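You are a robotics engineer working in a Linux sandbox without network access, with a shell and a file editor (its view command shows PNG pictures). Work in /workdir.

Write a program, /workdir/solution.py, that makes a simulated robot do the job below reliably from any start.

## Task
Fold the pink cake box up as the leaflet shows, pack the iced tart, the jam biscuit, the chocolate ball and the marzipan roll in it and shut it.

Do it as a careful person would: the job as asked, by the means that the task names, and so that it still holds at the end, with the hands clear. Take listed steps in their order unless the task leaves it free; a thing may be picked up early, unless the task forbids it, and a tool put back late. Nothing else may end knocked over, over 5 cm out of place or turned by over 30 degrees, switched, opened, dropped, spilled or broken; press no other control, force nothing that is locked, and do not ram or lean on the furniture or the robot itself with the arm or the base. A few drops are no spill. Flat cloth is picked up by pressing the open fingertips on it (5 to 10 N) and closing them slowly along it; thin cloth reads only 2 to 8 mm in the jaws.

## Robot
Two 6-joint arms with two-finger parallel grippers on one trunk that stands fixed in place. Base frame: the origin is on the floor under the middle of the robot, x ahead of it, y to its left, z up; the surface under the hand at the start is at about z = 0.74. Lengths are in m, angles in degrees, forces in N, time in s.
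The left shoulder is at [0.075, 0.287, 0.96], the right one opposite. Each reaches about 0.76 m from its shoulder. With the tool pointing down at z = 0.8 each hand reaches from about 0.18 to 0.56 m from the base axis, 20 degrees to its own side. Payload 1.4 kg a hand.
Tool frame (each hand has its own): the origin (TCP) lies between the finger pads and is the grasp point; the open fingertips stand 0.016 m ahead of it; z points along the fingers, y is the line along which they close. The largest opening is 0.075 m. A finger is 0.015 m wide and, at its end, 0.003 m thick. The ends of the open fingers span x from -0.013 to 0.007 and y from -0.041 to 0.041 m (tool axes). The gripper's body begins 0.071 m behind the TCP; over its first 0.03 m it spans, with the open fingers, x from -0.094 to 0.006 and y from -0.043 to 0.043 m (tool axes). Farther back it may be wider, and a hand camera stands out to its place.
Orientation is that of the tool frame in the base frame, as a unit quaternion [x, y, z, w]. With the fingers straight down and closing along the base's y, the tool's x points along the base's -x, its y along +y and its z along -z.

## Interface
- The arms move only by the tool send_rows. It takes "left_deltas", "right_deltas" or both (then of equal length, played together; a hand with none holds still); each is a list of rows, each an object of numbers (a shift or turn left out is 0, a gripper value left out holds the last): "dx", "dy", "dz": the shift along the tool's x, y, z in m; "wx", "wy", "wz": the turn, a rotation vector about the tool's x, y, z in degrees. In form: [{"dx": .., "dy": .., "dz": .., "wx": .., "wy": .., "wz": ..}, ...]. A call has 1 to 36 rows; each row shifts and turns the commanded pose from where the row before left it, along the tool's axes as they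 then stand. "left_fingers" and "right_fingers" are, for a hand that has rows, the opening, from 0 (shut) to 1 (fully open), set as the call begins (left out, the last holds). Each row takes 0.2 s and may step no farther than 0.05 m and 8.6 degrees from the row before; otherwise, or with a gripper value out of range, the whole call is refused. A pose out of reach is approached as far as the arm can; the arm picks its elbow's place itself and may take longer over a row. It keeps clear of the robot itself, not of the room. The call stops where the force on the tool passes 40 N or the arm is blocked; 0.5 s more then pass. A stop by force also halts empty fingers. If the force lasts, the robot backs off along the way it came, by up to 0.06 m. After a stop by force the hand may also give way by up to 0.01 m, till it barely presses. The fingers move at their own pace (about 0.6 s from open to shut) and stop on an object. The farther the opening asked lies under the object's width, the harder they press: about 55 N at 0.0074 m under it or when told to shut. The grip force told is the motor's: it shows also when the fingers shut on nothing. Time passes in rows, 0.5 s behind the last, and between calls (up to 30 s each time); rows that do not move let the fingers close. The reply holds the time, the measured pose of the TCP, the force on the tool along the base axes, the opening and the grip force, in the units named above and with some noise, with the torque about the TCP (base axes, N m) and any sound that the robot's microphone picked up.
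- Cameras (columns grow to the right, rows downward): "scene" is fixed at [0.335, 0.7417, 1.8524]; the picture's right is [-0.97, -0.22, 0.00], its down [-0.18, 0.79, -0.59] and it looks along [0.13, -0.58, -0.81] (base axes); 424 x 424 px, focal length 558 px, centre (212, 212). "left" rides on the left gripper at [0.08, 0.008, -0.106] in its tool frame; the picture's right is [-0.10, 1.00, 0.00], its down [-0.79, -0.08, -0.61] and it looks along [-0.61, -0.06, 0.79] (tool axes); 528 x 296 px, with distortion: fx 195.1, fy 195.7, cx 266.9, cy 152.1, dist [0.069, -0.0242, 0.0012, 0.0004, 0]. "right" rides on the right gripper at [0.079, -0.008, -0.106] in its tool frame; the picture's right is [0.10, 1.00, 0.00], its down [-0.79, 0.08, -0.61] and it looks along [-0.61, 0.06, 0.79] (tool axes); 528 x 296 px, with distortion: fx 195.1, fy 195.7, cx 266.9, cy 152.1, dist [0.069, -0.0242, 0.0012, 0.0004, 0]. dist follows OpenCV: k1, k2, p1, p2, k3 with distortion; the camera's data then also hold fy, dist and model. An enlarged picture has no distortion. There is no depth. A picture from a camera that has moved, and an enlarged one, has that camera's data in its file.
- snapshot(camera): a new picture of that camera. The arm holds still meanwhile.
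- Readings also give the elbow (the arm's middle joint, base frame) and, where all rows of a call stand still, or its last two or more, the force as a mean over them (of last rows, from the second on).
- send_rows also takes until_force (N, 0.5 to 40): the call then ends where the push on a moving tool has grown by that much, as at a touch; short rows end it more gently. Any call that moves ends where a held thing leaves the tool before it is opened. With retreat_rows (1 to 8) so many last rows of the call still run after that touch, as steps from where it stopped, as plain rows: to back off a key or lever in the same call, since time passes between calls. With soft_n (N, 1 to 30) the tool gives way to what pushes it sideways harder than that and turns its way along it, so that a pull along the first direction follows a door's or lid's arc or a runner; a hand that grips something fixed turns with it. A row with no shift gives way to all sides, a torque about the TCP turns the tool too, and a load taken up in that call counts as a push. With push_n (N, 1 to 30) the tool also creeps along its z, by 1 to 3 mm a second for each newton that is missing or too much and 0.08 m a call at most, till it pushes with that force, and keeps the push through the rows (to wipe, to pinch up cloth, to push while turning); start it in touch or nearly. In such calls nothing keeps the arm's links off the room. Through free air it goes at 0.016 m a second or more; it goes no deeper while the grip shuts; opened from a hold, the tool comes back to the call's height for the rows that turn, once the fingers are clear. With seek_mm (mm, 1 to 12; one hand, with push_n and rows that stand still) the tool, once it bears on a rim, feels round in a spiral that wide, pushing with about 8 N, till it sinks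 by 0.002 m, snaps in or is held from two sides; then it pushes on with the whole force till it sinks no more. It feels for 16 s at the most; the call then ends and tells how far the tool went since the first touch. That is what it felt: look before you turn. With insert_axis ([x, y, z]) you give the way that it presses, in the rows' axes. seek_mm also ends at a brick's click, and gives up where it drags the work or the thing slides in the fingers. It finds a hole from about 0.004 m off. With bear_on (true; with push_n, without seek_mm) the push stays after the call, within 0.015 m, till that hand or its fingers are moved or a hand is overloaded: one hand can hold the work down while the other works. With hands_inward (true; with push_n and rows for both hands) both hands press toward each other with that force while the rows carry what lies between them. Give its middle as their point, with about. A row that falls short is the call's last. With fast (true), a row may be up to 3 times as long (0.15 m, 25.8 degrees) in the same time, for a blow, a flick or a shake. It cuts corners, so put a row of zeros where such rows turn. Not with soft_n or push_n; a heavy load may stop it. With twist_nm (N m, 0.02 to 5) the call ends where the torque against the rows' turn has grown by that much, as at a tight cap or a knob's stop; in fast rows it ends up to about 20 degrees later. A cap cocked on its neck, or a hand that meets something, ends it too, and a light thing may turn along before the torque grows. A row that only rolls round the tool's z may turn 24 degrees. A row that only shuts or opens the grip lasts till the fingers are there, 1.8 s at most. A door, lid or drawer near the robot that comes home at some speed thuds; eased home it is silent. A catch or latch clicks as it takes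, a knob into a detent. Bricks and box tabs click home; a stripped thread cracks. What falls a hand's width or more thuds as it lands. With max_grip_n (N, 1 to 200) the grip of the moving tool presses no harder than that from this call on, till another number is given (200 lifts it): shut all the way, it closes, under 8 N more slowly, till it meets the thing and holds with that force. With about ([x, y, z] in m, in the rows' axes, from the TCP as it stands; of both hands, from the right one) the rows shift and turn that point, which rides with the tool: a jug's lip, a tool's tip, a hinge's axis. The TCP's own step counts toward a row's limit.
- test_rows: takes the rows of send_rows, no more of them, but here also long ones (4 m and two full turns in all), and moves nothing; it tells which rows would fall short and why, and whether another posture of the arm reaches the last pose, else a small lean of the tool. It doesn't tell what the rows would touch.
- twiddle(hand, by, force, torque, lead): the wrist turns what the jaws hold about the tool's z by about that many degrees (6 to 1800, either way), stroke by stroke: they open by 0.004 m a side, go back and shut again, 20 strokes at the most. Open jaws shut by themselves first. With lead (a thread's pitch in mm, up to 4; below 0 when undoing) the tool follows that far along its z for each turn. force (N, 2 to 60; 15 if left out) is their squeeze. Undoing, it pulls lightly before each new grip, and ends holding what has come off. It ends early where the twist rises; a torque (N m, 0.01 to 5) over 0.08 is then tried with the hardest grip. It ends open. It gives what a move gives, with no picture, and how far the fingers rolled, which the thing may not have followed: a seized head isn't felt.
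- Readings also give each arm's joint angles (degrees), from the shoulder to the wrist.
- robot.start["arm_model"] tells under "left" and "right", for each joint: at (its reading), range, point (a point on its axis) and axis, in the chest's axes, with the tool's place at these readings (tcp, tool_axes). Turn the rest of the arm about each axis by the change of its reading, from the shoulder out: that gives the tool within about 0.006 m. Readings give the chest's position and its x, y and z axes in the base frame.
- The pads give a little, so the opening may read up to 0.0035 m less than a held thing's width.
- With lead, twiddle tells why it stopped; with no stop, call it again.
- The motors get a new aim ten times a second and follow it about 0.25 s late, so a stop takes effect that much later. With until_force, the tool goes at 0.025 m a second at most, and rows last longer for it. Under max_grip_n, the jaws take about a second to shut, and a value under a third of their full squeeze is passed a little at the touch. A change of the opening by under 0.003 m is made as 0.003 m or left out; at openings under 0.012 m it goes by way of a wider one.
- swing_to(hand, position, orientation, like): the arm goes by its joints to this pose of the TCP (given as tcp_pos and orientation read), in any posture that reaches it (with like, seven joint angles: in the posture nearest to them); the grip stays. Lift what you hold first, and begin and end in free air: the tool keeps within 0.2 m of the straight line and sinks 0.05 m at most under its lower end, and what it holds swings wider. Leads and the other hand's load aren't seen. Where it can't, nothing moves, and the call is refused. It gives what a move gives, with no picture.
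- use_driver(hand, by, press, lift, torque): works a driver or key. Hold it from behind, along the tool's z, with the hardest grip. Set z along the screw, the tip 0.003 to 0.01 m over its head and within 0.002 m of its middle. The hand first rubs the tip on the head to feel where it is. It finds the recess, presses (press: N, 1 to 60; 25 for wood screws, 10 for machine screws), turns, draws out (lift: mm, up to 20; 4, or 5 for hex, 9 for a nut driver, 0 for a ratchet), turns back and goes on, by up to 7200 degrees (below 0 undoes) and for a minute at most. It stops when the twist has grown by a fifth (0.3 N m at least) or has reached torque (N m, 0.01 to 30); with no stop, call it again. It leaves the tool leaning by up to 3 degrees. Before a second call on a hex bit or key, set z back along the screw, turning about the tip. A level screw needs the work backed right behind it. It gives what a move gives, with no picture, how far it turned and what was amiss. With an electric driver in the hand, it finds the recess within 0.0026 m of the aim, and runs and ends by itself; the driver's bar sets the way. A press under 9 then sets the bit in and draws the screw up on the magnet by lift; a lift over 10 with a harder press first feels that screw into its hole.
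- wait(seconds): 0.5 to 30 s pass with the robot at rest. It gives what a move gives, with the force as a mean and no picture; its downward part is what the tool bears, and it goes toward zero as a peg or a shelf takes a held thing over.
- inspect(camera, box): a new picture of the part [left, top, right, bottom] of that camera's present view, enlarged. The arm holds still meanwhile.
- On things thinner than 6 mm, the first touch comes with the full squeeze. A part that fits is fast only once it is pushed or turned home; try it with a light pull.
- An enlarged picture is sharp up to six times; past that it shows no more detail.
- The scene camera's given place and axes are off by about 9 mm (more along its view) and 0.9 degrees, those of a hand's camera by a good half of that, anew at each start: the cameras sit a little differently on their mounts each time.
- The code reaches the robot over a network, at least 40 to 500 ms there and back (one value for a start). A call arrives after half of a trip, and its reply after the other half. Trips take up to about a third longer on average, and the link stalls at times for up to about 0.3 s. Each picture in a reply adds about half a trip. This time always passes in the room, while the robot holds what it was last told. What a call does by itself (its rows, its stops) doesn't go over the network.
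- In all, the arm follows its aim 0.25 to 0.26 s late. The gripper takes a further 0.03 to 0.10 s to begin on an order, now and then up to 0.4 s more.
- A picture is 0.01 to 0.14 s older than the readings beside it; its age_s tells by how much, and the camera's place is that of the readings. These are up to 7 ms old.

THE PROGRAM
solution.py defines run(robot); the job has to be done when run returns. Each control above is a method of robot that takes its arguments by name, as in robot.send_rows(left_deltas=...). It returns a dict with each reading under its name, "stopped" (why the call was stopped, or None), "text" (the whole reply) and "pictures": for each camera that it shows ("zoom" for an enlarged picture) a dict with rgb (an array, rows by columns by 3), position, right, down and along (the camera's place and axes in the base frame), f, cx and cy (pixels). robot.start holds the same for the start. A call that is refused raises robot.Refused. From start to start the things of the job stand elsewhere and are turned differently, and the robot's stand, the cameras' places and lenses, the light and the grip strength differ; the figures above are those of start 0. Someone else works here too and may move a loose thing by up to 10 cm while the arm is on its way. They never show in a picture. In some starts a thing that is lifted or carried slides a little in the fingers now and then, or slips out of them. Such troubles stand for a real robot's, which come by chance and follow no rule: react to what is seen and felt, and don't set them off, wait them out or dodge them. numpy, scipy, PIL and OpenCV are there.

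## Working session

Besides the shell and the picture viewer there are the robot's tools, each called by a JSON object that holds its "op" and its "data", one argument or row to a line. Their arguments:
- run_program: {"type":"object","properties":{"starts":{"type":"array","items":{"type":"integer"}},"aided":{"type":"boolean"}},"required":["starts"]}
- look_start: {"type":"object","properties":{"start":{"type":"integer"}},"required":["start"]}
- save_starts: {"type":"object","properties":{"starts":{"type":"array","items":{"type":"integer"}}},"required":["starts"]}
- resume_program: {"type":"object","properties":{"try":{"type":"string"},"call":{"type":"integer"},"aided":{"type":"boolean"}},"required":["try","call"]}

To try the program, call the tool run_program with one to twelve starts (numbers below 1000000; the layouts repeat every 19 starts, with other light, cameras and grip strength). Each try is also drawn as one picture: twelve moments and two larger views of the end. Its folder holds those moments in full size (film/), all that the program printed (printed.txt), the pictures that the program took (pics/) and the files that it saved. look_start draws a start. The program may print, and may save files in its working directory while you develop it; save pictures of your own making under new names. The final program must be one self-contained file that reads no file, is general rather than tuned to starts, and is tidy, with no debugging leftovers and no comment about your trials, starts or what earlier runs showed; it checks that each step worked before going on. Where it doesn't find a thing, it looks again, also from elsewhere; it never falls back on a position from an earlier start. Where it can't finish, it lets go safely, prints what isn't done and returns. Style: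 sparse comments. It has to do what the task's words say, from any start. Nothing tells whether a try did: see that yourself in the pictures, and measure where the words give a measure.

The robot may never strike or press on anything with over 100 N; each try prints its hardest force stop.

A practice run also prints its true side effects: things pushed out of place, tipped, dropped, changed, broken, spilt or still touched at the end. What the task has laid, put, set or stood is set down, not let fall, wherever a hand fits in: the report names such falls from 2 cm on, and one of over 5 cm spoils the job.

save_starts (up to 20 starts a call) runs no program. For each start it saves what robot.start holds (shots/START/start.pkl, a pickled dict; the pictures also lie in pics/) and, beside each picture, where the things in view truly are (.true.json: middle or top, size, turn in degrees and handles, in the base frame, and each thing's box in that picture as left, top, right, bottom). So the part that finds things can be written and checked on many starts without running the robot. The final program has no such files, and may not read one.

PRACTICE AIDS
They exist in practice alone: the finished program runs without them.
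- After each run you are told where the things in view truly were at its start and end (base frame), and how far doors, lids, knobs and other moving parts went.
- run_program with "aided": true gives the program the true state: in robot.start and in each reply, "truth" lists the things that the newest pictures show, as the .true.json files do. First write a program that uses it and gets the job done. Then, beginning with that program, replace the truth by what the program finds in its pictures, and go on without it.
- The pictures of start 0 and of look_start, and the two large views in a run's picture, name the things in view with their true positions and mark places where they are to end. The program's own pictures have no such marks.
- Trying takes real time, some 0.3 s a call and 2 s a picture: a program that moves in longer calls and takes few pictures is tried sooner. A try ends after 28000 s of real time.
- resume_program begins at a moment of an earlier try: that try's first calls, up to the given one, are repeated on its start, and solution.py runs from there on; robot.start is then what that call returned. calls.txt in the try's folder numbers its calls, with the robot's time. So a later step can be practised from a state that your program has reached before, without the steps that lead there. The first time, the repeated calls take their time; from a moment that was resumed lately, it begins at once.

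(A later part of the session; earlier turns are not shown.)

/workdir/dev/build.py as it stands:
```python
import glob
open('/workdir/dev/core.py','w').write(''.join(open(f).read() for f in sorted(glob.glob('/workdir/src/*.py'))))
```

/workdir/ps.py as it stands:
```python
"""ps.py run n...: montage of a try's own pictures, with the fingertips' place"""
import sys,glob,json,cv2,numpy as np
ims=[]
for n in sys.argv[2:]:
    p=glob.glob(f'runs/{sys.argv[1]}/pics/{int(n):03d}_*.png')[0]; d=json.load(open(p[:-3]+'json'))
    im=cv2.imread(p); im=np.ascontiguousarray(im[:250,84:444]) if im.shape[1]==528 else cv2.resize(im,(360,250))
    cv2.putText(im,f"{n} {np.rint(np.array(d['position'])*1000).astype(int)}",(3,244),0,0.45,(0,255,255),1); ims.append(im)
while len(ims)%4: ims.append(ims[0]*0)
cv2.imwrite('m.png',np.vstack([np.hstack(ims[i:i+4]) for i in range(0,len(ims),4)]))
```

View /workdir/runs/129_start74013/film.png

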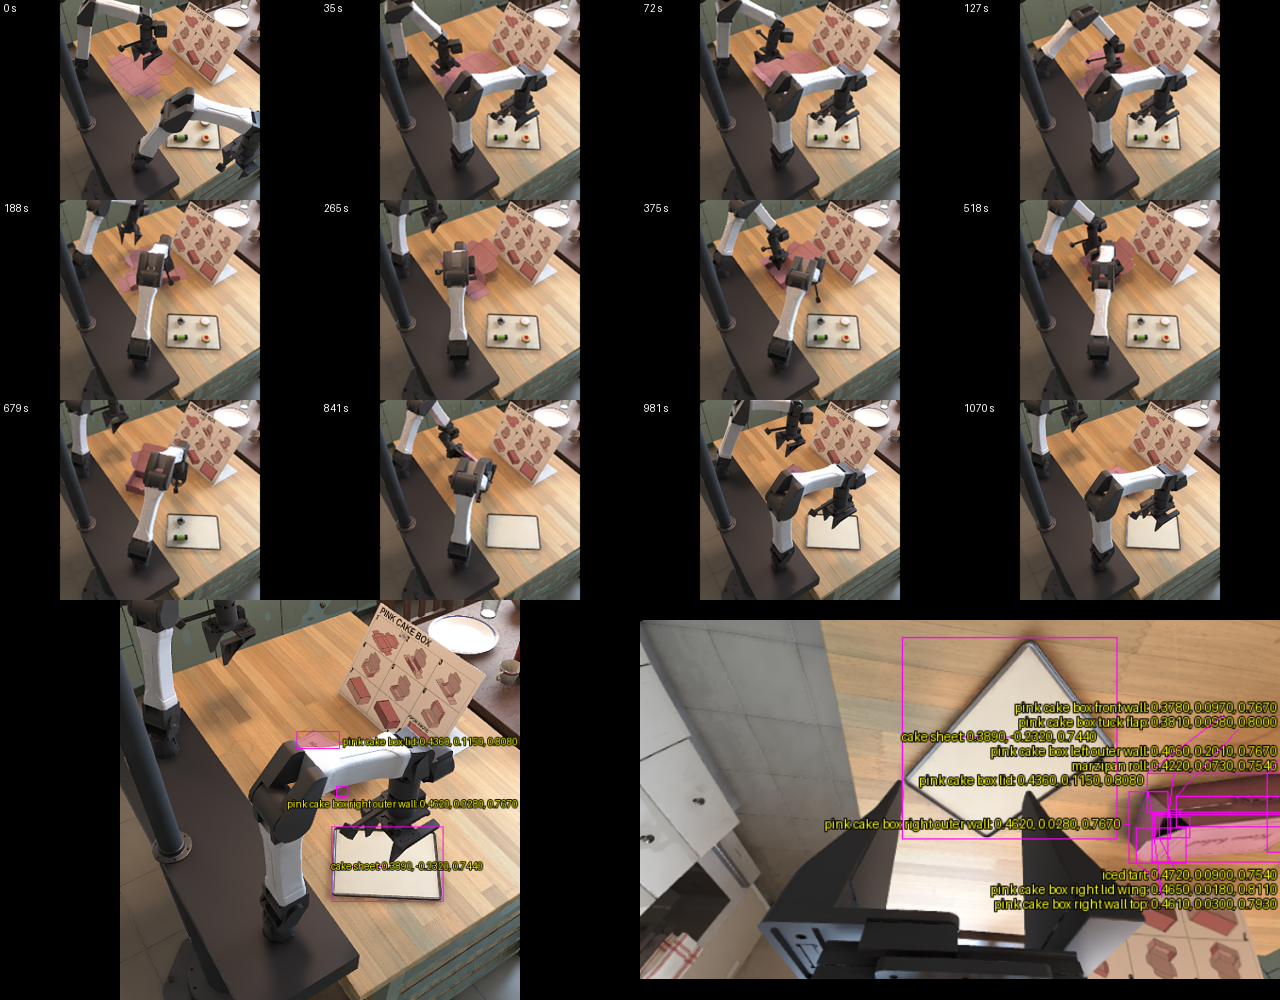

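```bash
cd /workdir; cat src/g_shut.py src/h_job.py; ls runs/129_start74013/pics | grep png | tail -42 | tr '\n' ' '
```

```text
# ---------------------------------------------------------------- the lid

SIDE_CLAMP = 'lid', vec(168, 72, 0), astride(-Y, X, -30)
FORK = 'lid', vec(201, -5, 7), astride(-X, -Y, -45)
TUCK_POSE, LID_POSE, SHUT_POSE = vec(338, 142, 12), vec(358, 140, 11), vec(420, 130, 22)


class Closer(Packer):
    def frame(self, flap, angle):
        return panel_frames(self.angles({flap: angle}))[flap]

    def in_box(self, arm):
        return self.where(arm), box_frame(self.state)[1].T @ self.pose(arm)[1]

    def other(self, arm):
        return self.left if arm is self.right else self.right

    def bend_wing(self, arm, R, turning, top):
        """Takes a wing round with the shut fingers, pushing as hard as it takes while the hand that holds the lid
        pushes back. Returns the angle reached and a function that gives both hands' commands for other angles."""
        wing, inward, holder = arm.name + ' wing', -arm.side * Y, self.other(arm)

        def pose(angle):
            (o, F), Q = self.frame(wing, angle), rot(Z, turning * angle / top) @ R
            along = F.T @ Q[:, 2]
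            behind = 4 - 12 * min(0, along[2]) / max(along @ inward, 0.45)
            return o + F @ vec(180, 113 * arm.side, -behind), Q

        def commands(angle, share, grip):
            (point, Q), force = pose(angle), share * self.frame(wing, angle)[1] @ push
            return {arm: [self.aim(arm, point, Q, force)],
                    holder: [self.aim(holder, point, grip[1], -force - 1.5 * Z, grip[1].T @ (point - grip[0]))]}

        start = min(self.angle(wing), 80) - 14
        tip, Q = pose(start)
        self.hover(arm, tip - 60 * Q[:, 2], Q)
        self.note('hover', arm)
        tip, Q = pose(start)
        self.go(arm, (tip - 50 * Q[:, 2], Q), opening=0, pause=1)
        self.go(arm, (tip, Q), step=12)
        grip, goal, push, lag = self.in_box(holder), start + 14, O, 0
        for _ in range(14):
            step = min(top - goal, np.clip((24 if goal < 85 else 15) - lag, 0, 24))
            push = push + 2 * Z * np.clip(90 - goal, 0, step) / 90
            goal += step
            self.run(commands(goal, 1, grip), step=10)
            origin, H = self.in_box(holder)
            finger = grip[0] + grip[1] @ H.T @ (self.where(arm) - origin)
            miss = self.frame(wing, goal)[1].T @ (pose(goal)[0] - finger)
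            lag = np.degrees(miss[2] / 33)
            self.note(f'goal {goal:.0f} lag {lag:.0f} dr {miss @ inward:.0f} push {push}', arm)
            if goal - lag > top - 4 or push[2] > 5:
                break
            push = push + 0.08 * (miss[2] * Z + (miss @ inward) * inward)
        return goal - lag, commands

    def fold_right_wing(self, top=148):
        arm = self.right
        angle, commands = self.bend_wing(arm, hand(45, heading(60), 65), -30, top)
        self.wait(6)
        self.note('held', arm)
        grip = self.held(*SIDE_CLAMP)
        for back, share in ((top - 20, 0.4), (top - 45, 0.1), (65, 0)):
            self.run(commands(back, share, grip))
        self.withdraw(arm, 60)
        self.move(arm, opening=75)
        self.loosen(5, 3)
        self.expect('lid', self.angle('lid'), 3)
        self.expect('right wing', 0.634 * angle - 5, 4)
        self.look(arm)
        self.note('rest', arm)

    def crease_left_wing(self, top=92):
        """Takes the wing's first spring out in a grip; pushed instead, it would turn the box in the fork."""
        arm, A = self.left, astride(-Y, -X, -40)
        at = lambda angle, out=0: self.held('left wing', vec(175, 108, 0) - out * A[:, 2], A, {'left wing': angle})
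        self.hover(arm, *at(self.angle('left wing'), 80))
        start = self.angle('left wing')
        self.go(arm, at(start, 60), opening=45)
        self.go(arm, at(start), step=15)
        self.move(arm, opening=0)
        self.note('gripped', arm)
        self.check_grip(arm, 'left wing')
        self.go(arm, *map(at, np.linspace(start, top, 8)), step=10)
        self.note('over', arm)
        self.wait(5)
        self.go(arm, at(75), at(55))
        self.move(arm, opening=25)
        self.go(arm, at(55, 60))
        self.move(arm, opening=75)
        self.expect('left wing', sprung(top), 6)
        self.loosen(4, 4)
        self.look(arm)
        self.note('rest', arm)

    def guide_left_wing(self):
        """Holds the wing in while the other hand lowers the lid, until the wall has taken it."""
        arm = self.left
        _, commands = self.bend_wing(arm, hand(90, heading(-75), 50), 0, 106)
        paths = {arm: [], self.right: []}
        for lid in np.linspace(self.angle('lid'), 54, 16):
            self.expect('lid', lid, 3)
            for each, command in commands(106, 1, self.held(*FORK)).items():
                paths[each] += command
        self.run(paths, pause=1)
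        self.note('guided', arm)
        self.withdraw(arm, 50)
        self.loosen(5, 4)
        self.peer(arm, vec(-10, 80, 190), hand(0, X, 5), 'left wing', (88, 55, 20), 3)
        self.note('checked', arm)
        return self.angle('left wing') > 76

    def lower_lid(self):
        for _ in range(3):
            if self.angle('left wing') < 40:
                self.crease_left_wing()
            if self.guide_left_wing():
                self.steer_lid(self.right, FORK, 58, SHUT_POSE)
                self.right.trim()
                self.note('lowered', self.right)
                return
            self.steer_lid(self.right, FORK, -3, LID_POSE)
        raise Failure('the left wing does not go inside the wall')

    def crease_tuck(self, top=105):
        """Bends the tuck over in a firm grip while the other hand takes the lid back."""
        arm, grip = self.right, ('tuck', vec(249, -48, 0), astride(-X, -Y, -60))
        self.hover(arm, vec(20, -150, 160), hand(45, heading(60), 60))
        self.note('hover', arm)
        tip, R = self.held(*grip)
        self.go(arm, (tip - 75 * R[:, 2], R))
        self.go(arm, (tip, R), opening=50, step=15)
        self.move(arm, opening=0, max_grip_n=200)
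        self.note('gripped', arm)
        start = self.angle('lid'), self.angle('tuck')

        def swing(first, last, count):
            shapes = [{'lid': lid, 'tuck': tuck} for lid, tuck in np.linspace(first, last, count)]
            self.run({arm: [self.aim(arm, *self.held(*grip, shape)) for shape in shapes],
                      self.left: [self.aim(self.left, *self.held(*SIDE_CLAMP, shape), -1.5 * Z) for shape in shapes]})

        swing(start, (-20, top), 20)
        self.note('swung', arm)
        self.wait(6)
        self.note('held', arm)
        swing((-20, top), (-5, 60), 8)
        self.move(arm, opening=40)
        self.withdraw(arm, 70)
        self.move(arm, opening=75)
        self.loosen(5, 3)
        self.expect('lid', -5, 3)
        self.expect('tuck', 60, 4)
        self.note('rest', arm)

    def fork(self, out=0, up=0):
        """The pose astride the lid and the folded tuck; the hand doesn't follow a lid that is nearly shut."""
        F = self.frame('lid', min(self.angle('lid'), 58))[1]
        return self.on('lid', FORK[1]) + F @ vec(out, 0, -up), F @ FORK[2]

    def fork_tuck(self):
        """Comes down with one finger on the tuck and the other behind the lid; the tuck's spring is the grip."""
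        arm = self.right
        self.hover(arm, *self.fork(88))
        self.note('hover', arm)
        along = -self.frame('lid', self.angle('lid'))[1][:, 0]
        self.go(arm, self.fork(48), opening=40, step=15, pause=1)
        self.note('above', arm)
        for out, force in ((33, 1.5), (18, 2.5), (3, 2.5)):
            self.go(arm, self.fork(out), force=force * along, step=8)
            self.note(f'down {out}', arm)
        self.go(arm, self.fork(), force=1.5 * along, opening=17, max_grip_n=200, pause=3)
        self.expect('tuck', 150, 4)
        self.note('squeezed', arm)

    def steer_lid(self, arm, grip, lid, goal):
        """Takes the box to a pose and its lid to an angle with the hand that holds the lid."""
        start, path = np.r_[self.state[BOX], self.angle('lid')], []
        for share in np.linspace(0, 1, 5):
            *self.state[BOX], angle = start + share * (np.r_[goal, lid] - start)
            path.append(self.aim(arm, *self.held(*grip, {'lid': angle}), -1.5 * Z))
        self.move(arm, *path, step=12, swing=5, pause=1)
        self.expect('lid', lid, 4)
        self.loosen(8, 3)
        if self.interrupted():
            raise Failure('the lid is not in the fingers')

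    def clamp_lid(self):
        arm = self.left
        outside = lambda d: self.held('lid', SIDE_CLAMP[1] + d * vec(0.15, 1, 0) + 6 * Z, SIDE_CLAMP[2])
        self.loosen(5, 4)
        self.peer(arm, vec(20, 110, 170), hand(0, X, 30))
        self.hover(arm, *outside(85))
        self.note('hover', arm)
        self.go(arm, outside(50), outside(0), step=15)
        self.go(arm, self.held(*SIDE_CLAMP), opening=0, pause=3)
        self.expect('left wing', 0, 1)
        self.note('clamped', arm)

    def on_lid(self, angle, gap=0):
        return self.on('lid', vec(182, 55, -CARD - gap), {'lid': angle}), hand(-45, heading(-60), 22)

    def tuck_in(self):
        """Lowers the tuck behind the front wall and draws the fork out while the other hand keeps the lid down."""
        left, right = self.arms
        tip, R = self.on_lid(60)
        self.hover(left, tip + 60 * Z, R)
        self.note('hover', left)
        angle = 162 - self.angle('back')
        self.expect('lid', angle, 2)
        self.run({left: [self.aim(left, *self.on_lid(angle, 35))], right: [self.aim(right, *self.fork(), -Z)]},
                 openings={left: 0}, step=10, pause=1)
        self.note('low', right)
        self.go(left, self.on_lid(angle), force=-2 * Z, step=10)
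        self.note('on lid', left)
        self.go(right, self.fork(2, 5), opening=27, pause=1)
        self.note('opened', right)
        for out in (12, 24, 40):
            self.expect('lid', angle + out / 8, 2)
            self.run({left: [self.aim(left, *self.on_lid(angle + out / 8), -2 * Z)],
                      right: [self.aim(right, *self.fork(out, 5))]}, step=8)
            self.note(f'out {out}', right)
        self.go(right, self.fork(55, 35))
        self.note('right off', right)

    def press_lid(self):
        """Holds the lid shut till its crease has set; tells whether it stays so."""
        arm = self.left
        if arm.width > 10:
            self.hover(arm, *self.on_lid(70, 60))
            self.go(arm, self.on_lid(70, 10), opening=0, pause=1)
        self.go(arm, self.on_lid(85), force=-2 * Z, step=6)
        self.note('85', arm)
        self.go(arm, self.on_lid(90), force=-6 * Z, step=6)
        self.note('90', arm)
        self.wait(8)
        self.go(arm, *map(self.on_lid, (90, 85, 70, 50)), step=6)
        self.note('up', arm)
        for flap, angle in (('lid', 91), ('tuck', 95), ('left wing', 89), ('right wing', 89)):
            self.expect(flap, angle, 2)
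        self.withdraw(arm)
        self.loosen(3, 2)
        self.peer(arm, vec(0, 170, 130), hand(-90, heading(-90), 42), 'lid', (91, 75, 55))
        self.note('end', arm)
        return self.angle('lid') > 85

    def crease_lid(self):
        self.clamp_lid()
        self.steer_lid(self.left, SIDE_CLAMP, -5, TUCK_POSE)
        if self.angle('tuck') < 45:
            self.crease_tuck()
        if self.angle('right wing') < 70:
            self.fold_right_wing()

    def hand_over_lid(self):
        self.steer_lid(self.left, SIDE_CLAMP, 15, self.state[BOX].copy())
        self.fork_tuck()
        self.move(self.left, opening=40)
        self.withdraw(self.left, 90)
        self.expect('left wing', 10, 8)
        self.steer_lid(self.right, FORK, -3, LID_POSE)

    def shut(self):
        if self.angle('lid') < 65:
            self.crease_lid()
            self.hand_over_lid()
            self.lower_lid()
            self.tuck_in()
        if not self.press_lid():
            raise Failure('the lid does not stay shut')


# ---------------------------------------------------------------- the job

# Each step, in words, and the flaps whose angles are in doubt after it has gone wrong.
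STEPS = (
    (Closer.survey, 'finding the blank', ()),
    (Closer.fold_front, 'the front wall', ('front',)),
    (Closer.fold_back, 'the back wall', ('back', 'lid', 'left wing')),
    (Closer.fold_left_ears, 'the left ears', ('left front ear', 'left back ear', 'front', 'back', 'lid')),
    (Closer.fold_right_side, 'the right ears and side wall',
     ('right outer', 'right top', 'right inner', 'right front ear', 'right back ear')),
    (Closer.fold_left_side, 'the left side wall',
     ('left outer', 'left top', 'left inner', 'left front ear', 'left back ear')),
    (Closer.pack, 'packing the cakes', ('lid', 'left wing')),
    (Closer.shut, 'shutting the lid', ('lid', 'tuck', 'left wing', 'right wing')),
)


def attempt(job, step, flaps):
    """Does a step; after a failure it lets go, sees how the box stands and takes the step up from there."""
    for tries in range(1, 4):
        try:
            if tries > 1:
                job.clear_hands()
                job.survey(flaps)
                job.park(job.left)
            return step(job)
        except (Failure, job.robot.Refused, ValueError) as failure:
            if tries == 3:
                raise Failure(failure)
            print(f'Once more, as {failure}.')


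def run(robot):
    job = Closer(robot)
    job.park(job.right)
    for done, (step, _, flaps) in enumerate(STEPS):
        try:
            attempt(job, step, flaps)
        except Failure as failure:
            print(f'Giving up, as {failure}. Not done:', ', '.join(words for _, words, _ in STEPS[done:]))
            break
    job.clear_hands()
371_right.png 374_right.png 379_right.png 381_right.png 383_right.png 391_right.png 393_right.png 396_right.png 401_right.png 403_right.png 405_right.png 413_right.png 415_right.png 418_right.png 423_right.png 426_left.png 428_left.png 434_right.png 436_right.png 447_right.png 467_right.png 470_right.png 472_right.png 482_left.png 493_left.png 495_left.png 504_left.png 507_left.png 522_left.png 530_scene.png 531_left.png 533_scene.png 534_left.png 537_left.png 539_left.png 545_right.png 551_scene.png 552_left.png 555_left.png 557_left.png 559_left.png 561_left.png 
```

```bash
cd /workdir; python3 ps.py 129_start74013 428 436 447 467 470 472 482 493 495 504 507 522 531 537 539 545; sed -n 385,512p runs/129_start74013/calls.txt | awk '{printf "%s:%s:%s ", $1,$2,substr($4,1,4)}'
```

```text
385:801.1:send 386:801.3:snap 387:803.3:send 388:805.3:send 389:806.6:send 390:811.5:send 391:818.2:wait 392:820.6:send 393:821.8:send 394:823.3:send 395:824.5:send 396:828.3:send 397:828.5:snap 398:830.4:send 399:832.2:send 400:833.8:send 401:835.0:send 402:836.3:send 403:837.4:send 404:838.6:send 405:839.6:send 406:840.6:send 407:841.5:send 408:842.5:send 409:843.5:send 410:850.3:wait 411:851.2:send 412:852.2:send 413:853.2:send 414:854.7:send 415:856.3:send 416:856.6:snap 417:859.4:send 418:862.5:send 419:862.7:snap 420:863.9:send 421:864.1:snap 422:865.9:send 423:867.5:send 424:868.9:send 425:870.0:send 426:872.2:send 427:873.4:send 428:875.2:send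 429:877.4:send 430:882.9:send 431:883.2:snap 432:884.4:send 433:886.2:send 434:887.4:send 435:891.1:send 436:896.9:wait 437:899.0:send 438:900.2:send 439:901.5:send 440:902.9:send 441:903.2:snap 442:909.0:send 443:909.2:snap 444:910.6:send 445:912.3:send 446:913.7:send 447:914.9:send 448:915.9:send 449:920.6:send 450:922.2:send 451:926.5:send 452:926.8:snap 453:929.9:send 454:931.8:send 455:932.1:snap 456:934.3:send 457:936.1:send 458:937.3:send 459:938.4:send 460:939.6:send 461:940.8:send 462:941.9:send 463:943.1:send 464:944.7:send 465:953.5:wait 466:957.6:send 467:959.4:send 468:962.4:send 469:962.6:snap 470:964.5:send 471:966.1:send 472:969.3:send 473:970.9:send 474:972.5:send 475:978.2:send 476:981.0:send 477:981.3:snap 478:981.7:snap 479:992.0:send 480:992.2:snap 481:992.7:snap 482:998.8:send 483:1001.6:send 484:1001.8:snap 485:1006.4:send 486:1006.6:snap 487:1009.2:send 488:1010.8:send 489:1015.0:send 490:1017.1:send 491:1021.1:send 492:1021.4:snap 493:1023.6:send 494:1025.2:send 495:1030.2:send 496:1033.9:send 497:1036.7:send 498:1037.0:snap 499:1037.4:snap 500:1048.0:send 501:1053.0:send 502:1053.2:snap 503:1055.0:send 504:1055.2:snap 505:1057.0:send 506:1057.3:snap 507:1058.9:send 508:1059.2:snap 509:1061.5:send 510:1063.6:send 511:1068.5:send 512:1069.5:send 
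```

View /workdir/m.png

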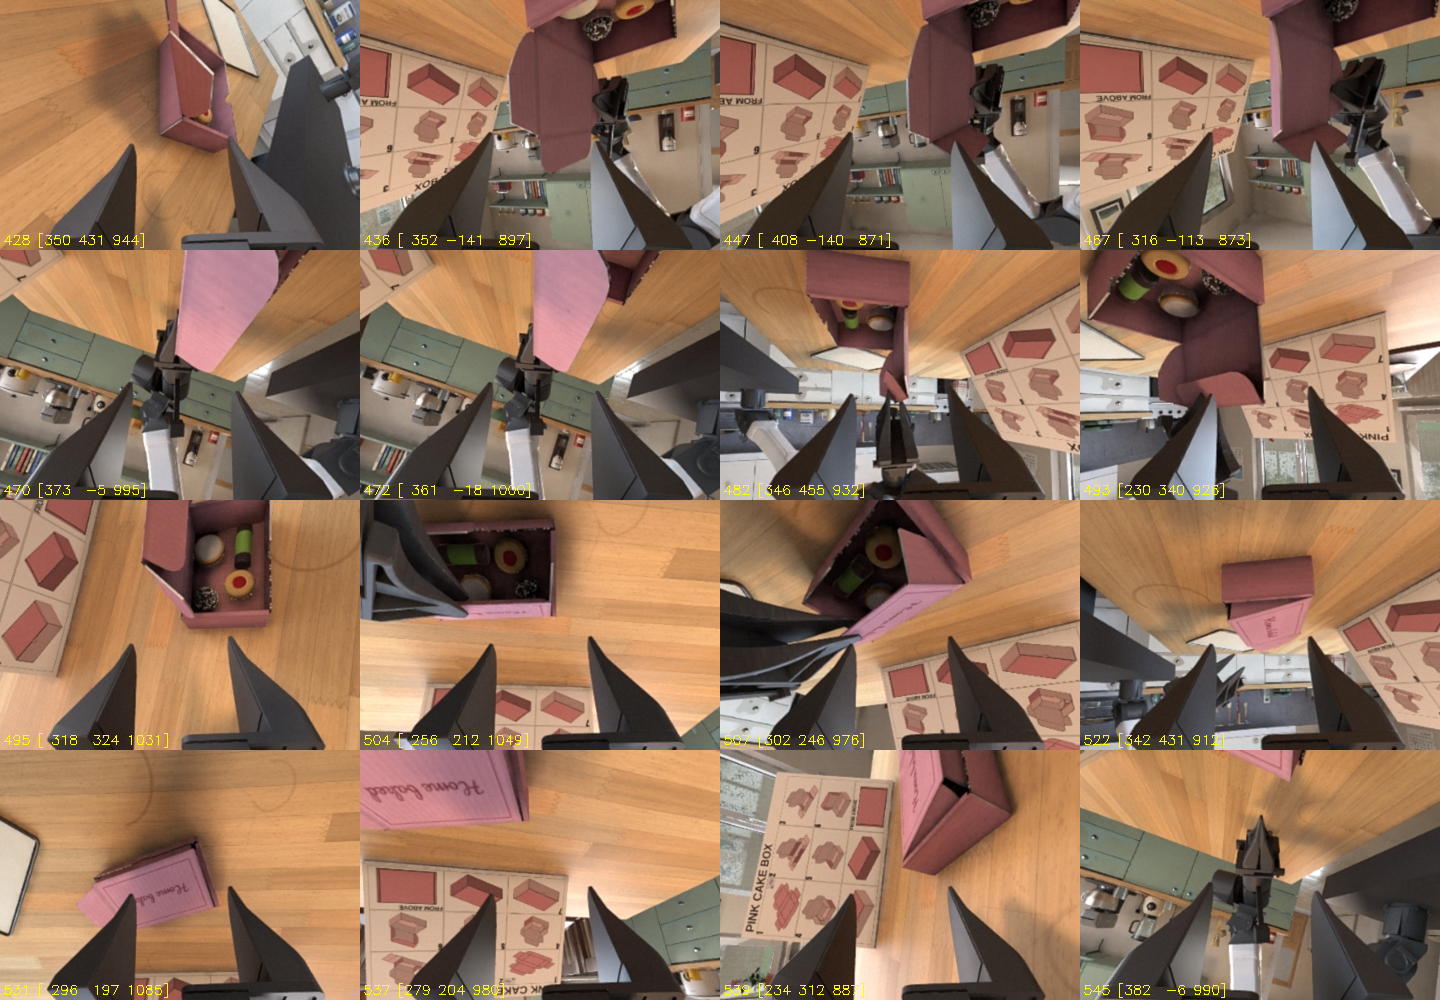

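```bash
cd /workdir; ls runs/129_start73104/pics | grep png | tail -62 | tr '\n' ' '; echo; ls runs/129_start73508/pics | grep png | tail -100 | tr '\n' ' '; cat runs/129_start73104/pics/$(ls runs/129_start73104/pics | grep json | tail -1)
```

```text
285_right.png 293_right.png 299_right.png 307_left.png 314_right.png 338_left.png 340_left.png 347_left.png 354_left.png 375_left.png 383_left.png 390_left.png 394_right.png 396_right.png 398_right.png 405_right.png 407_right.png 411_right.png 416_right.png 418_right.png 420_right.png 427_right.png 429_right.png 433_right.png 438_right.png 440_right.png 442_right.png 450_right.png 452_right.png 454_right.png 462_right.png 464_right.png 466_right.png 473_right.png 475_right.png 477_right.png 486_right.png 488_right.png 490_right.png 492_right.png 499_right.png 501_right.png 505_right.png 510_right.png 512_right.png 514_right.png 521_right.png 523_right.png 526_right.png 531_right.png 535_left.png 537_left.png 542_right.png 553_right.png 570_right.png 573_right.png 583_left.png 594_left.png 596_left.png 605_left.png 608_left.png 623_left.png 
239_right.png 241_right.png 243_right.png 251_right.png 253_right.png 255_right.png 263_right.png 265_right.png 267_right.png 275_right.png 282_right.png 289_left.png 297_right.png 316_left.png 318_left.png 326_left.png 332_left.png 353_left.png 362_left.png 369_left.png 372_right.png 374_right.png 377_right.png 379_right.png 386_right.png 388_right.png 391_right.png 396_right.png 398_right.png 401_right.png 408_right.png 410_right.png 413_right.png 418_right.png 420_right.png 422_right.png 430_right.png 432_right.png 435_right.png 440_right.png 442_right.png 444_right.png 452_right.png 454_right.png 456_right.png 463_right.png 466_right.png 468_right.png 475_right.png 477_right.png 479_right.png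 481_right.png 489_right.png 491_right.png 493_right.png 495_right.png 503_right.png 505_right.png 507_right.png 514_right.png 516_right.png 518_right.png 526_right.png 528_right.png 530_right.png 541_scene.png 542_left.png 545_right.png 547_right.png 549_right.png 556_right.png 558_right.png 560_right.png 568_right.png 570_right.png 572_right.png 579_right.png 581_right.png 583_right.png 592_right.png 594_right.png 596_right.png 603_right.png 605_right.png 607_right.png 615_right.png 617_right.png 620_right.png 627_left.png 629_left.png 634_right.png 646_right.png 662_right.png 665_right.png 675_left.png 686_left.png 688_left.png 696_left.png 699_left.png 713_left.png {"position": [0.2944, 0.4204, 0.91], "right": [0.932, 0.3612, 0.0299], "down": [0.0498, -0.2093, 0.9766], "along": [0.359, -0.9087, -0.2131], "f": 195.1, "cx": 266.9, "cy": 152.1, "fy": 195.7, "dist": [0.069, -0.0242, 0.0012, 0.0004, 0], "model": "radial", "age_s": 0.092}
```

```bash
cd /workdir; python3 ps.py 129_start73104 438 440 442 450 452 454 462 464 466 473 475 477 486 488 490 492
```

```text
(no output)
```

View /workdir/m.png

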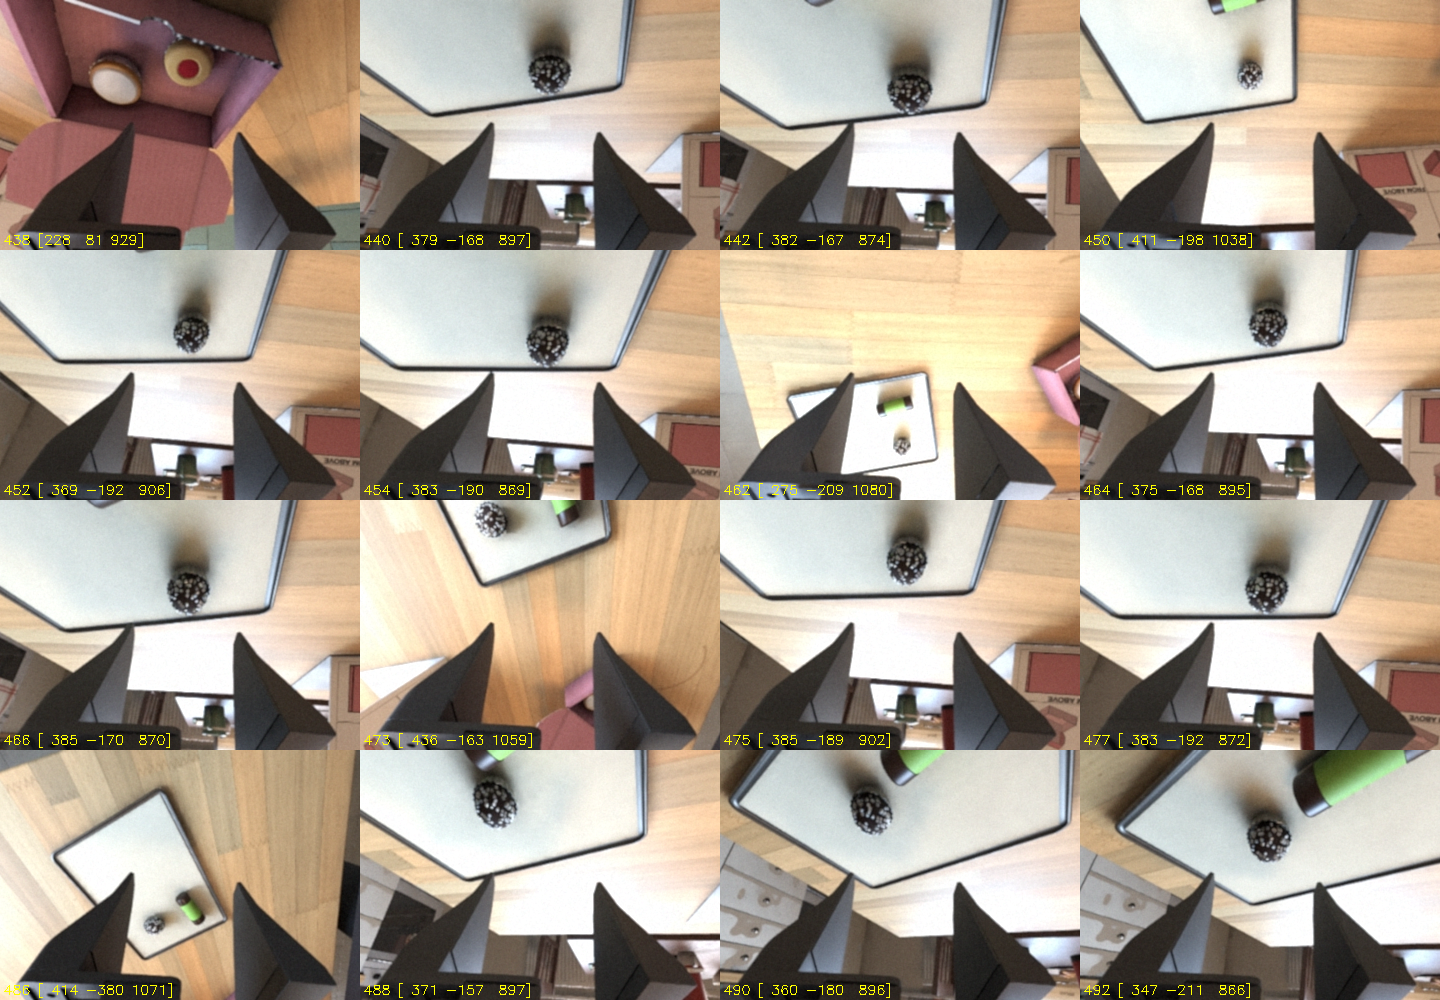

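```bash
cd /workdir; python3 dev/build.py; cp drv.py solution.py; cat drv.py
```

```text
import sys; sys.path.insert(0,'/workdir/dev')
from harness import *
@guard
def run(robot): drive(robot)
```

{"op": "run_program", "data": {
  "starts": [73104,73508,74013],
  "aided": true
}}

```text
start 73104: the program ran to its end; ended at 1242 s after 646 calls; force stops 0; side effects: none; picture: runs/130_start73104/film.png
truly, at the start (base frame, m): pink cake box middle [0.336, 0.183, 0.741], turned -122.0 degrees; iced tart middle [0.547, -0.304, 0.756], turned -168.0 degrees; pink cake box inside top [0.339, 0.181, 0.742], turned -122.0 degrees; jam biscuit middle [0.453, -0.323, 0.756], turned -168.0 degrees; chocolate ball middle [0.522, -0.186, 0.759], turned -168.0 degrees; marzipan roll middle [0.428, -0.206, 0.756], turned -162.0 degrees; pink cake box right outer wall middle [0.274, 0.084, 0.741], turned to -0.0 degrees (shut 90.0, open 0.0); pink cake box right wall top middle [0.259, 0.06, 0.741], turned to 0.0 degrees (shut 90.0, open 0.0); pink cake box right inner wall middle [0.244, 0.036, 0.741], turned to 0.0 degrees (shut 90.0, open 0.0); pink cake box right front ear middle [0.205, 0.13, 0.741], turned to -0.0 degrees (shut 90.0, open 0.0); pink cake box right back ear middle [0.346, 0.042, 0.741], turned to 0.0 degrees (shut 90.0, open 0.0); pink cake box front wall middle [0.264, 0.228, 0.741], turned to 0.0 degrees (shut 90.0, open 0.0); cake sheet middle [0.487, -0.255, 0.744], turned -168.0 degrees; pink cake box back wall middle [0.407, 0.138, 0.741], turned to -0.0 degrees (shut 90.0, open 0.0); pink cake box right lid wing middle [0.426, 0.007, 0.741], turned to 0.0 degrees (shut 90.0, open 0.0); pink cake box lid middle [0.478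, 0.094, 0.741], turned to -0.0 degrees (shut 90.0, open 0.0)
truly, at the end (base frame, m): cake sheet middle [0.488, -0.255, 0.744], turned -168.0 degrees; pink cake box left wall top middle [0.376, 0.219, 0.793], turned to 88.5 degrees (shut 90.0, open 0.0); pink cake box left outer wall middle [0.375, 0.221, 0.767], turned to 89.5 degrees (shut 90.0, open 0.0); pink cake box lid middle [0.419, 0.141, 0.791], turned to 90.7 degrees (shut 90.0, open 0.0); pink cake box tuck flap middle [0.372, 0.115, 0.766], turned to 94.5 degrees (shut 90.0, open 0.0); pink cake box front wall middle [0.368, 0.113, 0.767], turned to 89.1 degrees (shut 90.0, open 0.0); pink cake box right wall top middle [0.462, 0.064, 0.793], turned to 87.5 degrees (shut 90.0, open 0.0); pink cake box right outer wall middle [0.464, 0.062, 0.767], turned to 89.5 degrees (shut 90.0, open 0.0)
truly, parts that move: pink cake box right outer wall turns from 90 (shut) to 0 (open) degrees: -0 at the start, -0 to 90.5 on the way, 89.5 at the end; pink cake box right wall top turns from 90 (shut) to 0 (open) degrees: 0 at the start, -0.4 to 100.3 on the way, 87.5 at the end; pink cake box right inner wall turns from 90 (shut) to 0 (open) degrees: 0 at the start, -0.3 to 106.5 on the way, 91.7 at the end; pink cake box right front ear turns from 90 (shut) to 0 (open) degrees: -0 at the start, -8.5 to 150.7 on the way, 89.5 at the end; pink cake box right back ear turns from 90 (shut) to 0 (open) degrees: 0 at the start, -9.1 to 149.2 on the way, 89.5 at the end; pink cake box front wall turns from 90 (shut) to 0 (open) degrees: 0 at the start, 0 to 144.9 on the way, 89.1 at the end; pink cake box back wall turns from 90 (shut) to 0 (open) degrees: -0 at the start, -0.2 to 142.1 on the way, 91.5 at the end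; pink cake box right lid wing turns from 90 (shut) to 0 (open) degrees: 0 at the start, 0 to 150.5 on the way, 89 at the end

start 73508: the program ran to its end; ended at 1053 s after 624 calls; force stops 0; side effects: none; picture: runs/130_start73508/film.png
truly, at the start (base frame, m): pink cake box middle [0.458, 0.169, 0.741], turned -88.0 degrees; iced tart middle [0.51, -0.221, 0.756], turned 95.0 degrees; pink cake box inside top [0.462, 0.169, 0.742], turned -88.0 degrees; jam biscuit middle [0.501, -0.125, 0.756], turned 95.0 degrees; chocolate ball middle [0.629, -0.209, 0.759], turned 95.0 degrees; marzipan roll middle [0.62, -0.114, 0.756], turned 101.0 degrees; pink cake box right front ear middle [0.378, 0.053, 0.741], turned to -0.0 degrees (shut 90.0, open 0.0); pink cake box front wall middle [0.374, 0.167, 0.741], turned to 0.0 degrees (shut 90.0, open 0.0); pink cake box right outer wall middle [0.461, 0.052, 0.741], turned to -0.0 degrees (shut 90.0, open 0.0); pink cake box left front ear middle [0.372, 0.281, 0.741], turned to -0.0 degrees (shut 90.0, open 0.0); pink cake box right wall top middle [0.462, 0.024, 0.741], turned to 0.0 degrees (shut 90.0, open 0.0); pink cake box right inner wall middle [0.463, -0.004, 0.741], turned to 0.0 degrees (shut 90.0, open 0.0); pink cake box left outer wall middle [0.455, 0.286, 0.741], turned to -0.0 degrees (shut 90.0, open 0.0); pink cake box right back ear middle [0.544, 0.057, 0.741], turned to 0.0 degrees (shut 90.0, open 0.0); pink cake box left wall top middle [0.454, 0.314, 0.741], turned to 0.0 degrees (shut 90.0, open 0.0); pink cake box back wall middle [0.543, 0.171, 0.741], turned to -0.0 degrees (shut 90.0, open 0.0)
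truly, at the end (base frame, m): pink cake box left wall top middle [0.387, 0.19, 0.793], turned to 89.8 degrees (shut 90.0, open 0.0); pink cake box left outer wall middle [0.386, 0.192, 0.767], turned to 89.5 degrees (shut 90.0, open 0.0); pink cake box left inner wall middle [0.388, 0.187, 0.767], turned to 89.4 degrees (shut 90.0, open 0.0); pink cake box left lid wing middle [0.387, 0.184, 0.771], turned to 88.8 degrees (shut 90.0, open 0.0); cake sheet middle [0.565, -0.167, 0.744], turned 95.0 degrees; pink cake box right wall top middle [0.452, 0.025, 0.793], turned to 87.4 degrees (shut 90.0, open 0.0); pink cake box lid middle [0.419, 0.107, 0.791], turned to 90.7 degrees (shut 90.0, open 0.0); pink cake box right outer wall middle [0.453, 0.023, 0.767], turned to 89.5 degrees (shut 90.0, open 0.0); pink cake box right lid wing middle [0.449, 0.03, 0.771], turned to 88.9 degrees (shut 90.0, open 0.0); pink cake box right inner wall middle [0.451, 0.028, 0.768], turned to 91.8 degrees (shut 90.0, open 0.0); pink cake box tuck flap middle [0.369, 0.087, 0.766], turned to 95.6 degrees (shut 90.0, open 0.0); pink cake box front wall middle [0.365, 0.086, 0.767], turned to 89.1 degrees (shut 90.0, open 0.0)
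truly, parts that move: pink cake box right front ear turns from 90 (shut) to 0 (open) degrees: -0 at the start, -9.6 to 148.4 on the way, 89.5 at the end; pink cake box front wall turns from 90 (shut) to 0 (open) degrees: 0 at the start, 0 to 145.4 on the way, 89.1 at the end; pink cake box right outer wall turns from 90 (shut) to 0 (open) degrees: -0 at the start, -0 to 90.5 on the way, 89.5 at the end; pink cake box left front ear turns from 90 (shut) to 0 (open) degrees: -0 at the start, -9.6 to 148.8 on the way, 89.5 at the end; pink cake box right wall top turns from 90 (shut) to 0 (open) degrees: 0 at the start, -0.3 to 100.2 on the way, 87.4 at the end; pink cake box right inner wall turns from 90 (shut) to 0 (open) degrees: 0 at the start, -0.2 to 100.7 on the way, 91.8 at the end; pink cake box left outer wall turns from 90 (shut) to 0 (open) degrees: -0 at the start, -0 to 90.5 on the way, 89.5 at the end; pink cake box right back ear turns from 90 (shut) to 0 (open) degrees: 0 at the start, -20.4 to 147.5 on the way, 89.5 at the end

start 74013: the program ran to its end; ended at 1076 s after 607 calls; force stops 1, the hardest at 40 N; side effects: none; picture: runs/130_start74013/film.png
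truly, at the start (base frame, m): pink cake box middle [0.335, 0.27, 0.741], turned -84.0 degrees; iced tart middle [0.466, -0.228, 0.756], turned -125.0 degrees; pink cake box inside top [0.339, 0.27, 0.742], turned -84.0 degrees; jam biscuit middle [0.41, -0.306, 0.756], turned -125.0 degrees; chocolate ball middle [0.368, -0.158, 0.759], turned -125.0 degrees; marzipan roll middle [0.312, -0.237, 0.756], turned -119.0 degrees; pink cake box right wall top middle [0.352, 0.125, 0.741], turned to 0.0 degrees (shut 90.0, open 0.0); pink cake box right front ear middle [0.266, 0.147, 0.741], turned to -0.0 degrees (shut 90.0, open 0.0); pink cake box right outer wall middle [0.348, 0.153, 0.741], turned to -0.0 degrees (shut 90.0, open 0.0); pink cake box right inner wall middle [0.355, 0.098, 0.741], turned to 0.0 degrees (shut 90.0, open 0.0); pink cake box right back ear middle [0.431, 0.166, 0.741], turned to 0.0 degrees (shut 90.0, open 0.0); pink cake box front wall middle [0.252, 0.26, 0.741], turned to 0.0 degrees (shut 90.0, open 0.0); pink cake box back wall middle [0.419, 0.279, 0.741], turned to -0.0 degrees (shut 90.0, open 0.0); pink cake box right lid wing middle [0.516, 0.188, 0.741], turned to 0.0 degrees (shut 90.0, open 0.0); pink cake box lid middle [0.502, 0.288, 0.741], turned to 0.0 degrees (shut 90.0, open 0.0); pink cake box left front ear middle [0.24, 0.374, 0.741], turned to -0.0 degrees (shut 90.0, open 0.0)
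truly, at the end (base frame, m): cake sheet middle [0.389, -0.232, 0.744], turned -125.0 degrees; pink cake box left wall top middle [0.384, 0.211, 0.793], turned to 90.8 degrees (shut 90.0, open 0.0); pink cake box left outer wall middle [0.383, 0.213, 0.767], turned to 89.5 degrees (shut 90.0, open 0.0); pink cake box left inner wall middle [0.386, 0.208, 0.767], turned to 88.4 degrees (shut 90.0, open 0.0); pink cake box lid middle [0.423, 0.131, 0.791], turned to 90.6 degrees (shut 90.0, open 0.0); pink cake box tuck flap middle [0.373, 0.107, 0.766], turned to 93.1 degrees (shut 90.0, open 0.0); pink cake box front wall middle [0.37, 0.105, 0.767], turned to 89.1 degrees (shut 90.0, open 0.0); pink cake box right wall top middle [0.461, 0.051, 0.793], turned to 94.9 degrees (shut 90.0, open 0.0); pink cake box right outer wall middle [0.462, 0.049, 0.767], turned to 89.5 degrees (shut 90.0, open 0.0); pink cake box right lid wing middle [0.456, 0.057, 0.772], turned to 94.9 degrees (shut 90.0, open 0.0); pink cake box right inner wall middle [0.46, 0.053, 0.767], turned to 84.3 degrees (shut 90.0, open 0.0)
truly, parts that move: pink cake box right wall top turns from 90 (shut) to 0 (open) degrees: 0 at the start, -0.7 to 103.1 on the way, 94.9 at the end; pink cake box right front ear turns from 90 (shut) to 0 (open) degrees: -0 at the start, -1.2 to 152.5 on the way, 89.5 at the end; pink cake box right outer wall turns from 90 (shut) to 0 (open) degrees: -0 at the start, -0.1 to 90.5 on the way, 89.5 at the end; pink cake box right inner wall turns from 90 (shut) to 0 (open) degrees: 0 at the start, -0.5 to 109.3 on the way, 84.3 at the end; pink cake box right back ear turns from 90 (shut) to 0 (open) degrees: 0 at the start, -7.1 to 145.9 on the way, 89.5 at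 the end; pink cake box front wall turns from 90 (shut) to 0 (open) degrees: 0 at the start, 0 to 145.2 on the way, 89.1 at the end; pink cake box back wall turns from 90 (shut) to 0 (open) degrees: -0 at the start, -0.3 to 141.1 on the way, 91.5 at the end; pink cake box right lid wing turns from 90 (shut) to 0 (open) degrees: 0 at the start, 0 to 160.5 on the way, 94.9 at the end
```

```bash
cd /workdir; cat > pmap.py <<'E'
import sys,glob,os
r=sys.argv[1]
calls=[l.split() for l in open(f'runs/{r}/calls.txt')]
snaps=[c for c in calls if c[3].startswith(('snapshot','inspect'))]
pics=sorted(int(os.path.basename(p)[:3]) for p in glob.glob(f'runs/{r}/pics/*.png'))
pics=[p for p in pics if p>0]
print(len(snaps),len(pics))
lo,hi=int(sys.argv[2]),int(sys.argv[3])
m={int(c[0]):p for c,p in zip(snaps,pics)}
ks=[k for k,p in m.items() if lo<=p<=hi]
for c in calls[ks[0]-1:ks[-1]]: print(c[0],c[1],c[3][:4],('pic%d'%m[int(c[0])]) if int(c[0]) in m else '',end=' | ')
E
python3 pmap.py 129_start73104 438 492; echo; python3 pmap.py 129_start73508 418 470
cat > solution.py <<'E'
def run(robot):
    s=robot.start
    print({k:s[k] for k in s if k.startswith('right_') or k in('t','stopped')})
E
```

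```text
115 115
387 860.4 snap pic438 | 388 865.4 send  | 389 865.8 snap pic440 | 390 867.3 send  | 391 867.7 snap pic442 | 392 870.0 send  | 393 873.2 send  | 394 876.3 send  | 395 880.6 send  | 396 882.1 send  | 397 883.4 send  | 398 886.2 send  | 399 886.6 snap pic450 | 400 890.2 send  | 401 890.6 snap pic452 | 402 892.3 send  | 403 892.6 snap pic454 | 404 895.0 send  | 405 898.4 send  | 406 901.7 send  | 407 905.1 send  | 408 906.4 send  | 409 910.1 send  | 410 910.4 snap pic462 | 411 914.8 send  | 412 915.1 snap pic464 | 413 916.7 send  | 414 917.0 snap pic466 | 415 919.3 send  | 416 922.8 send  | 417 926.1 send  | 418 929.5 send  | 419 930.8 send  | 420 936.0 send  | 421 936.4 snap pic473 | 422 942.2 send  | 423 942.6 snap pic475 | 424 944.3 send  | 425 944.7 snap pic477 | 426 947.0 send  | 427 950.5 send  | 428 953.7 send  | 429 957.1 send  | 430 958.4 send  | 431 959.6 send  | 432 963.7 send  | 433 964.0 snap pic486 | 434 969.6 send  | 435 969.9 snap pic488 | 436 973.2 send  | 437 973.6 snap pic490 | 438 975.3 send  | 439 975.7 snap pic492 | 
144 144
369 734.8 snap pic418 | 370 740.4 send  | 371 740.5 snap pic420 | 372 741.8 send  | 373 742.0 snap pic422 | 374 744.0 send  | 375 747.7 send  | 376 751.2 send  | 377 754.9 send  | 378 756.2 send  | 379 759.6 send  | 380 759.8 snap pic430 | 381 762.5 send  | 382 762.6 snap pic432 | 383 764.0 send  | 384 765.7 send  | 385 765.9 snap pic435 | 386 768.3 send  | 387 769.6 send  | 388 772.1 send  | 389 773.2 send  | 390 773.4 snap pic440 | 391 778.3 send  | 392 778.5 snap pic442 | 393 780.2 send  | 394 780.4 snap pic444 | 395 782.6 send  | 396 786.6 send  | 397 790.3 send  | 398 793.7 send  | 399 795.2 send  | 400 798.7 send  | 401 799.0 snap pic452 | 402 806.8 send  | 403 807.0 snap pic454 | 404 808.4 send  | 405 808.6 snap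 pic456 | 406 810.8 send  | 407 814.6 send  | 408 818.0 send  | 409 821.9 send  | 410 822.9 send  | 411 827.6 send  | 412 827.8 snap pic463 | 413 835.9 send  | 414 836.1 snap pic466 | 415 837.7 send  | 416 837.9 snap pic468 | 
```

{"op": "resume_program", "data": {
  "try": "129_start73104",
  "call": 395,
  "aided": true
}}

```text
start 73104: the program ran to its end; ended at 881 s after 0 calls; force stops 0; side effects: cakebox ball broken; cakebox ball is still touched; picture: runs/131_start73104/film.png
truly, at the start (base frame, m): pink cake box middle [0.336, 0.183, 0.741], turned -122.0 degrees; iced tart middle [0.547, -0.304, 0.756], turned -168.0 degrees; pink cake box inside top [0.339, 0.181, 0.742], turned -122.0 degrees; jam biscuit middle [0.453, -0.323, 0.756], turned -168.0 degrees; chocolate ball middle [0.522, -0.186, 0.759], turned -168.0 degrees; marzipan roll middle [0.428, -0.206, 0.756], turned -162.0 degrees; pink cake box right outer wall middle [0.274, 0.084, 0.741], turned to -0.0 degrees (shut 90.0, open 0.0); pink cake box right wall top middle [0.259, 0.06, 0.741], turned to 0.0 degrees (shut 90.0, open 0.0); pink cake box right inner wall middle [0.244, 0.036, 0.741], turned to 0.0 degrees (shut 90.0, open 0.0); pink cake box right front ear middle [0.205, 0.13, 0.741], turned to -0.0 degrees (shut 90.0, open 0.0); pink cake box right back ear middle [0.346, 0.042, 0.741], turned to 0.0 degrees (shut 90.0, open 0.0); pink cake box front wall middle [0.264, 0.228, 0.741], turned to 0.0 degrees (shut 90.0, open 0.0); cake sheet middle [0.487, -0.255, 0.744], turned -168.0 degrees; pink cake box back wall middle [0.407, 0.138, 0.741], turned to -0.0 degrees (shut 90.0, open 0.0); pink cake box right lid wing middle [0.426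, 0.007, 0.741], turned to 0.0 degrees (shut 90.0, open 0.0); pink cake box lid middle [0.478, 0.094, 0.741], turned to -0.0 degrees (shut 90.0, open 0.0)
truly, at the end (base frame, m): pink cake box middle [0.341, 0.145, 0.741], turned -51.0 degrees; iced tart middle [0.382, 0.134, 0.754], turned -131.0 degrees; pink cake box inside top [0.344, 0.147, 0.742], turned -51.0 degrees; jam biscuit middle [0.307, 0.158, 0.754], turned -160.0 degrees; chocolate ball middle [0.523, -0.184, 0.759], turned -168.0 degrees; marzipan roll middle [0.429, -0.206, 0.756], turned -162.0 degrees; cake sheet middle [0.488, -0.255, 0.744], turned -168.0 degrees; pink cake box left lid wing middle [0.354, 0.286, 0.838], turned to 6.2 degrees (shut 90.0, open 0.0); pink cake box right front ear middle [0.371, 0.055, 0.766], turned to 89.5 degrees (shut 90.0, open 0.0); pink cake box tuck flap middle [0.46, 0.24, 0.894], turned to 0.4 degrees (shut 90.0, open 0.0); pink cake box right outer wall middle [0.398, 0.074, 0.767], turned to 89.5 degrees (shut 90.0, open 0.0); pink cake box right wall top middle [0.396, 0.075, 0.793], turned to 88.7 degrees (shut 90.0, open 0.0); pink cake box right inner wall middle [0.395, 0.077, 0.768], turned to 91.5 degrees (shut 90.0, open 0.0); pink cake box right back ear middle [0.422, 0.096, 0.766], turned to 89.5 degrees (shut 90.0, open 0.0); pink cake box left back ear middle [0.311, 0.234, 0.766], turned to 89.5 degrees (shut 90.0, open 0.0); pink cake box left wall top middle [0.285, 0.214, 0.793], turned to 89.8 degrees (shut 90.0, open 0.0)
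truly, parts that move: pink cake box right outer wall turns from 90 (shut) to 0 (open) degrees: -0 at the start, -0 to 90.5 on the way, 89.5 at the end; pink cake box right wall top turns from 90 (shut) to 0 (open) degrees: 0 at the start, 0 to 95.3 on the way, 88.7 at the end; pink cake box right inner wall turns from 90 (shut) to 0 (open) degrees: 0 at the start, 0 to 106.8 on the way, 91.5 at the end; pink cake box right front ear turns from 90 (shut) to 0 (open) degrees: -0 at the start, -9 to 151.6 on the way, 89.5 at the end; pink cake box right back ear turns from 90 (shut) to 0 (open) degrees: 0 at the start, -2.8 to 145.9 on the way, 89.5 at the end; pink cake box front wall turns from 90 (shut) to 0 (open) degrees: 0 at the start, 0 to 145.1 on the way, 89.2 at the end; pink cake box back wall turns from 90 (shut) to 0 (open) degrees: -0 at the start, -0.2 to 138.7 on the way, 89.1 at the end; pink cake box right lid wing turns from 90 (shut) to 0 (open) degrees: 0 at the start, 0 to 1.1 on the way, 0.7 at the end
{'stopped': 'stopped in row 7 (right hand): the held thing left the tool; the commanded pose is now the measured one', 't': 880.6, 'right_tcp_pos': [0.5144, -0.1755, 0.7751], 'right_orientation': [0.064, 0.955, -0.031, 0.287], 'right_ft_force': [0.7, 0.5, 0.5], 'right_mean force': [-0.23, 0.18, 0.04], 'right_wrist_torque': [-0.01, 0.08, 0.0], 'right_width': 0.0347, 'right_gripper_force': 3.4, 'right_joint angles': [18.8, 40.2, 0.0, 102.9, 6.8, 105.5, 22.3], 'right_elbow': [0.2399, -0.2389, 1.1619]}
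```

```bash
cd /workdir; python3 ps.py 129_start73508 440 442 444 452 454 456 463 466 468 475 477 479 481 489 491 493
```

```text
(no output)
```

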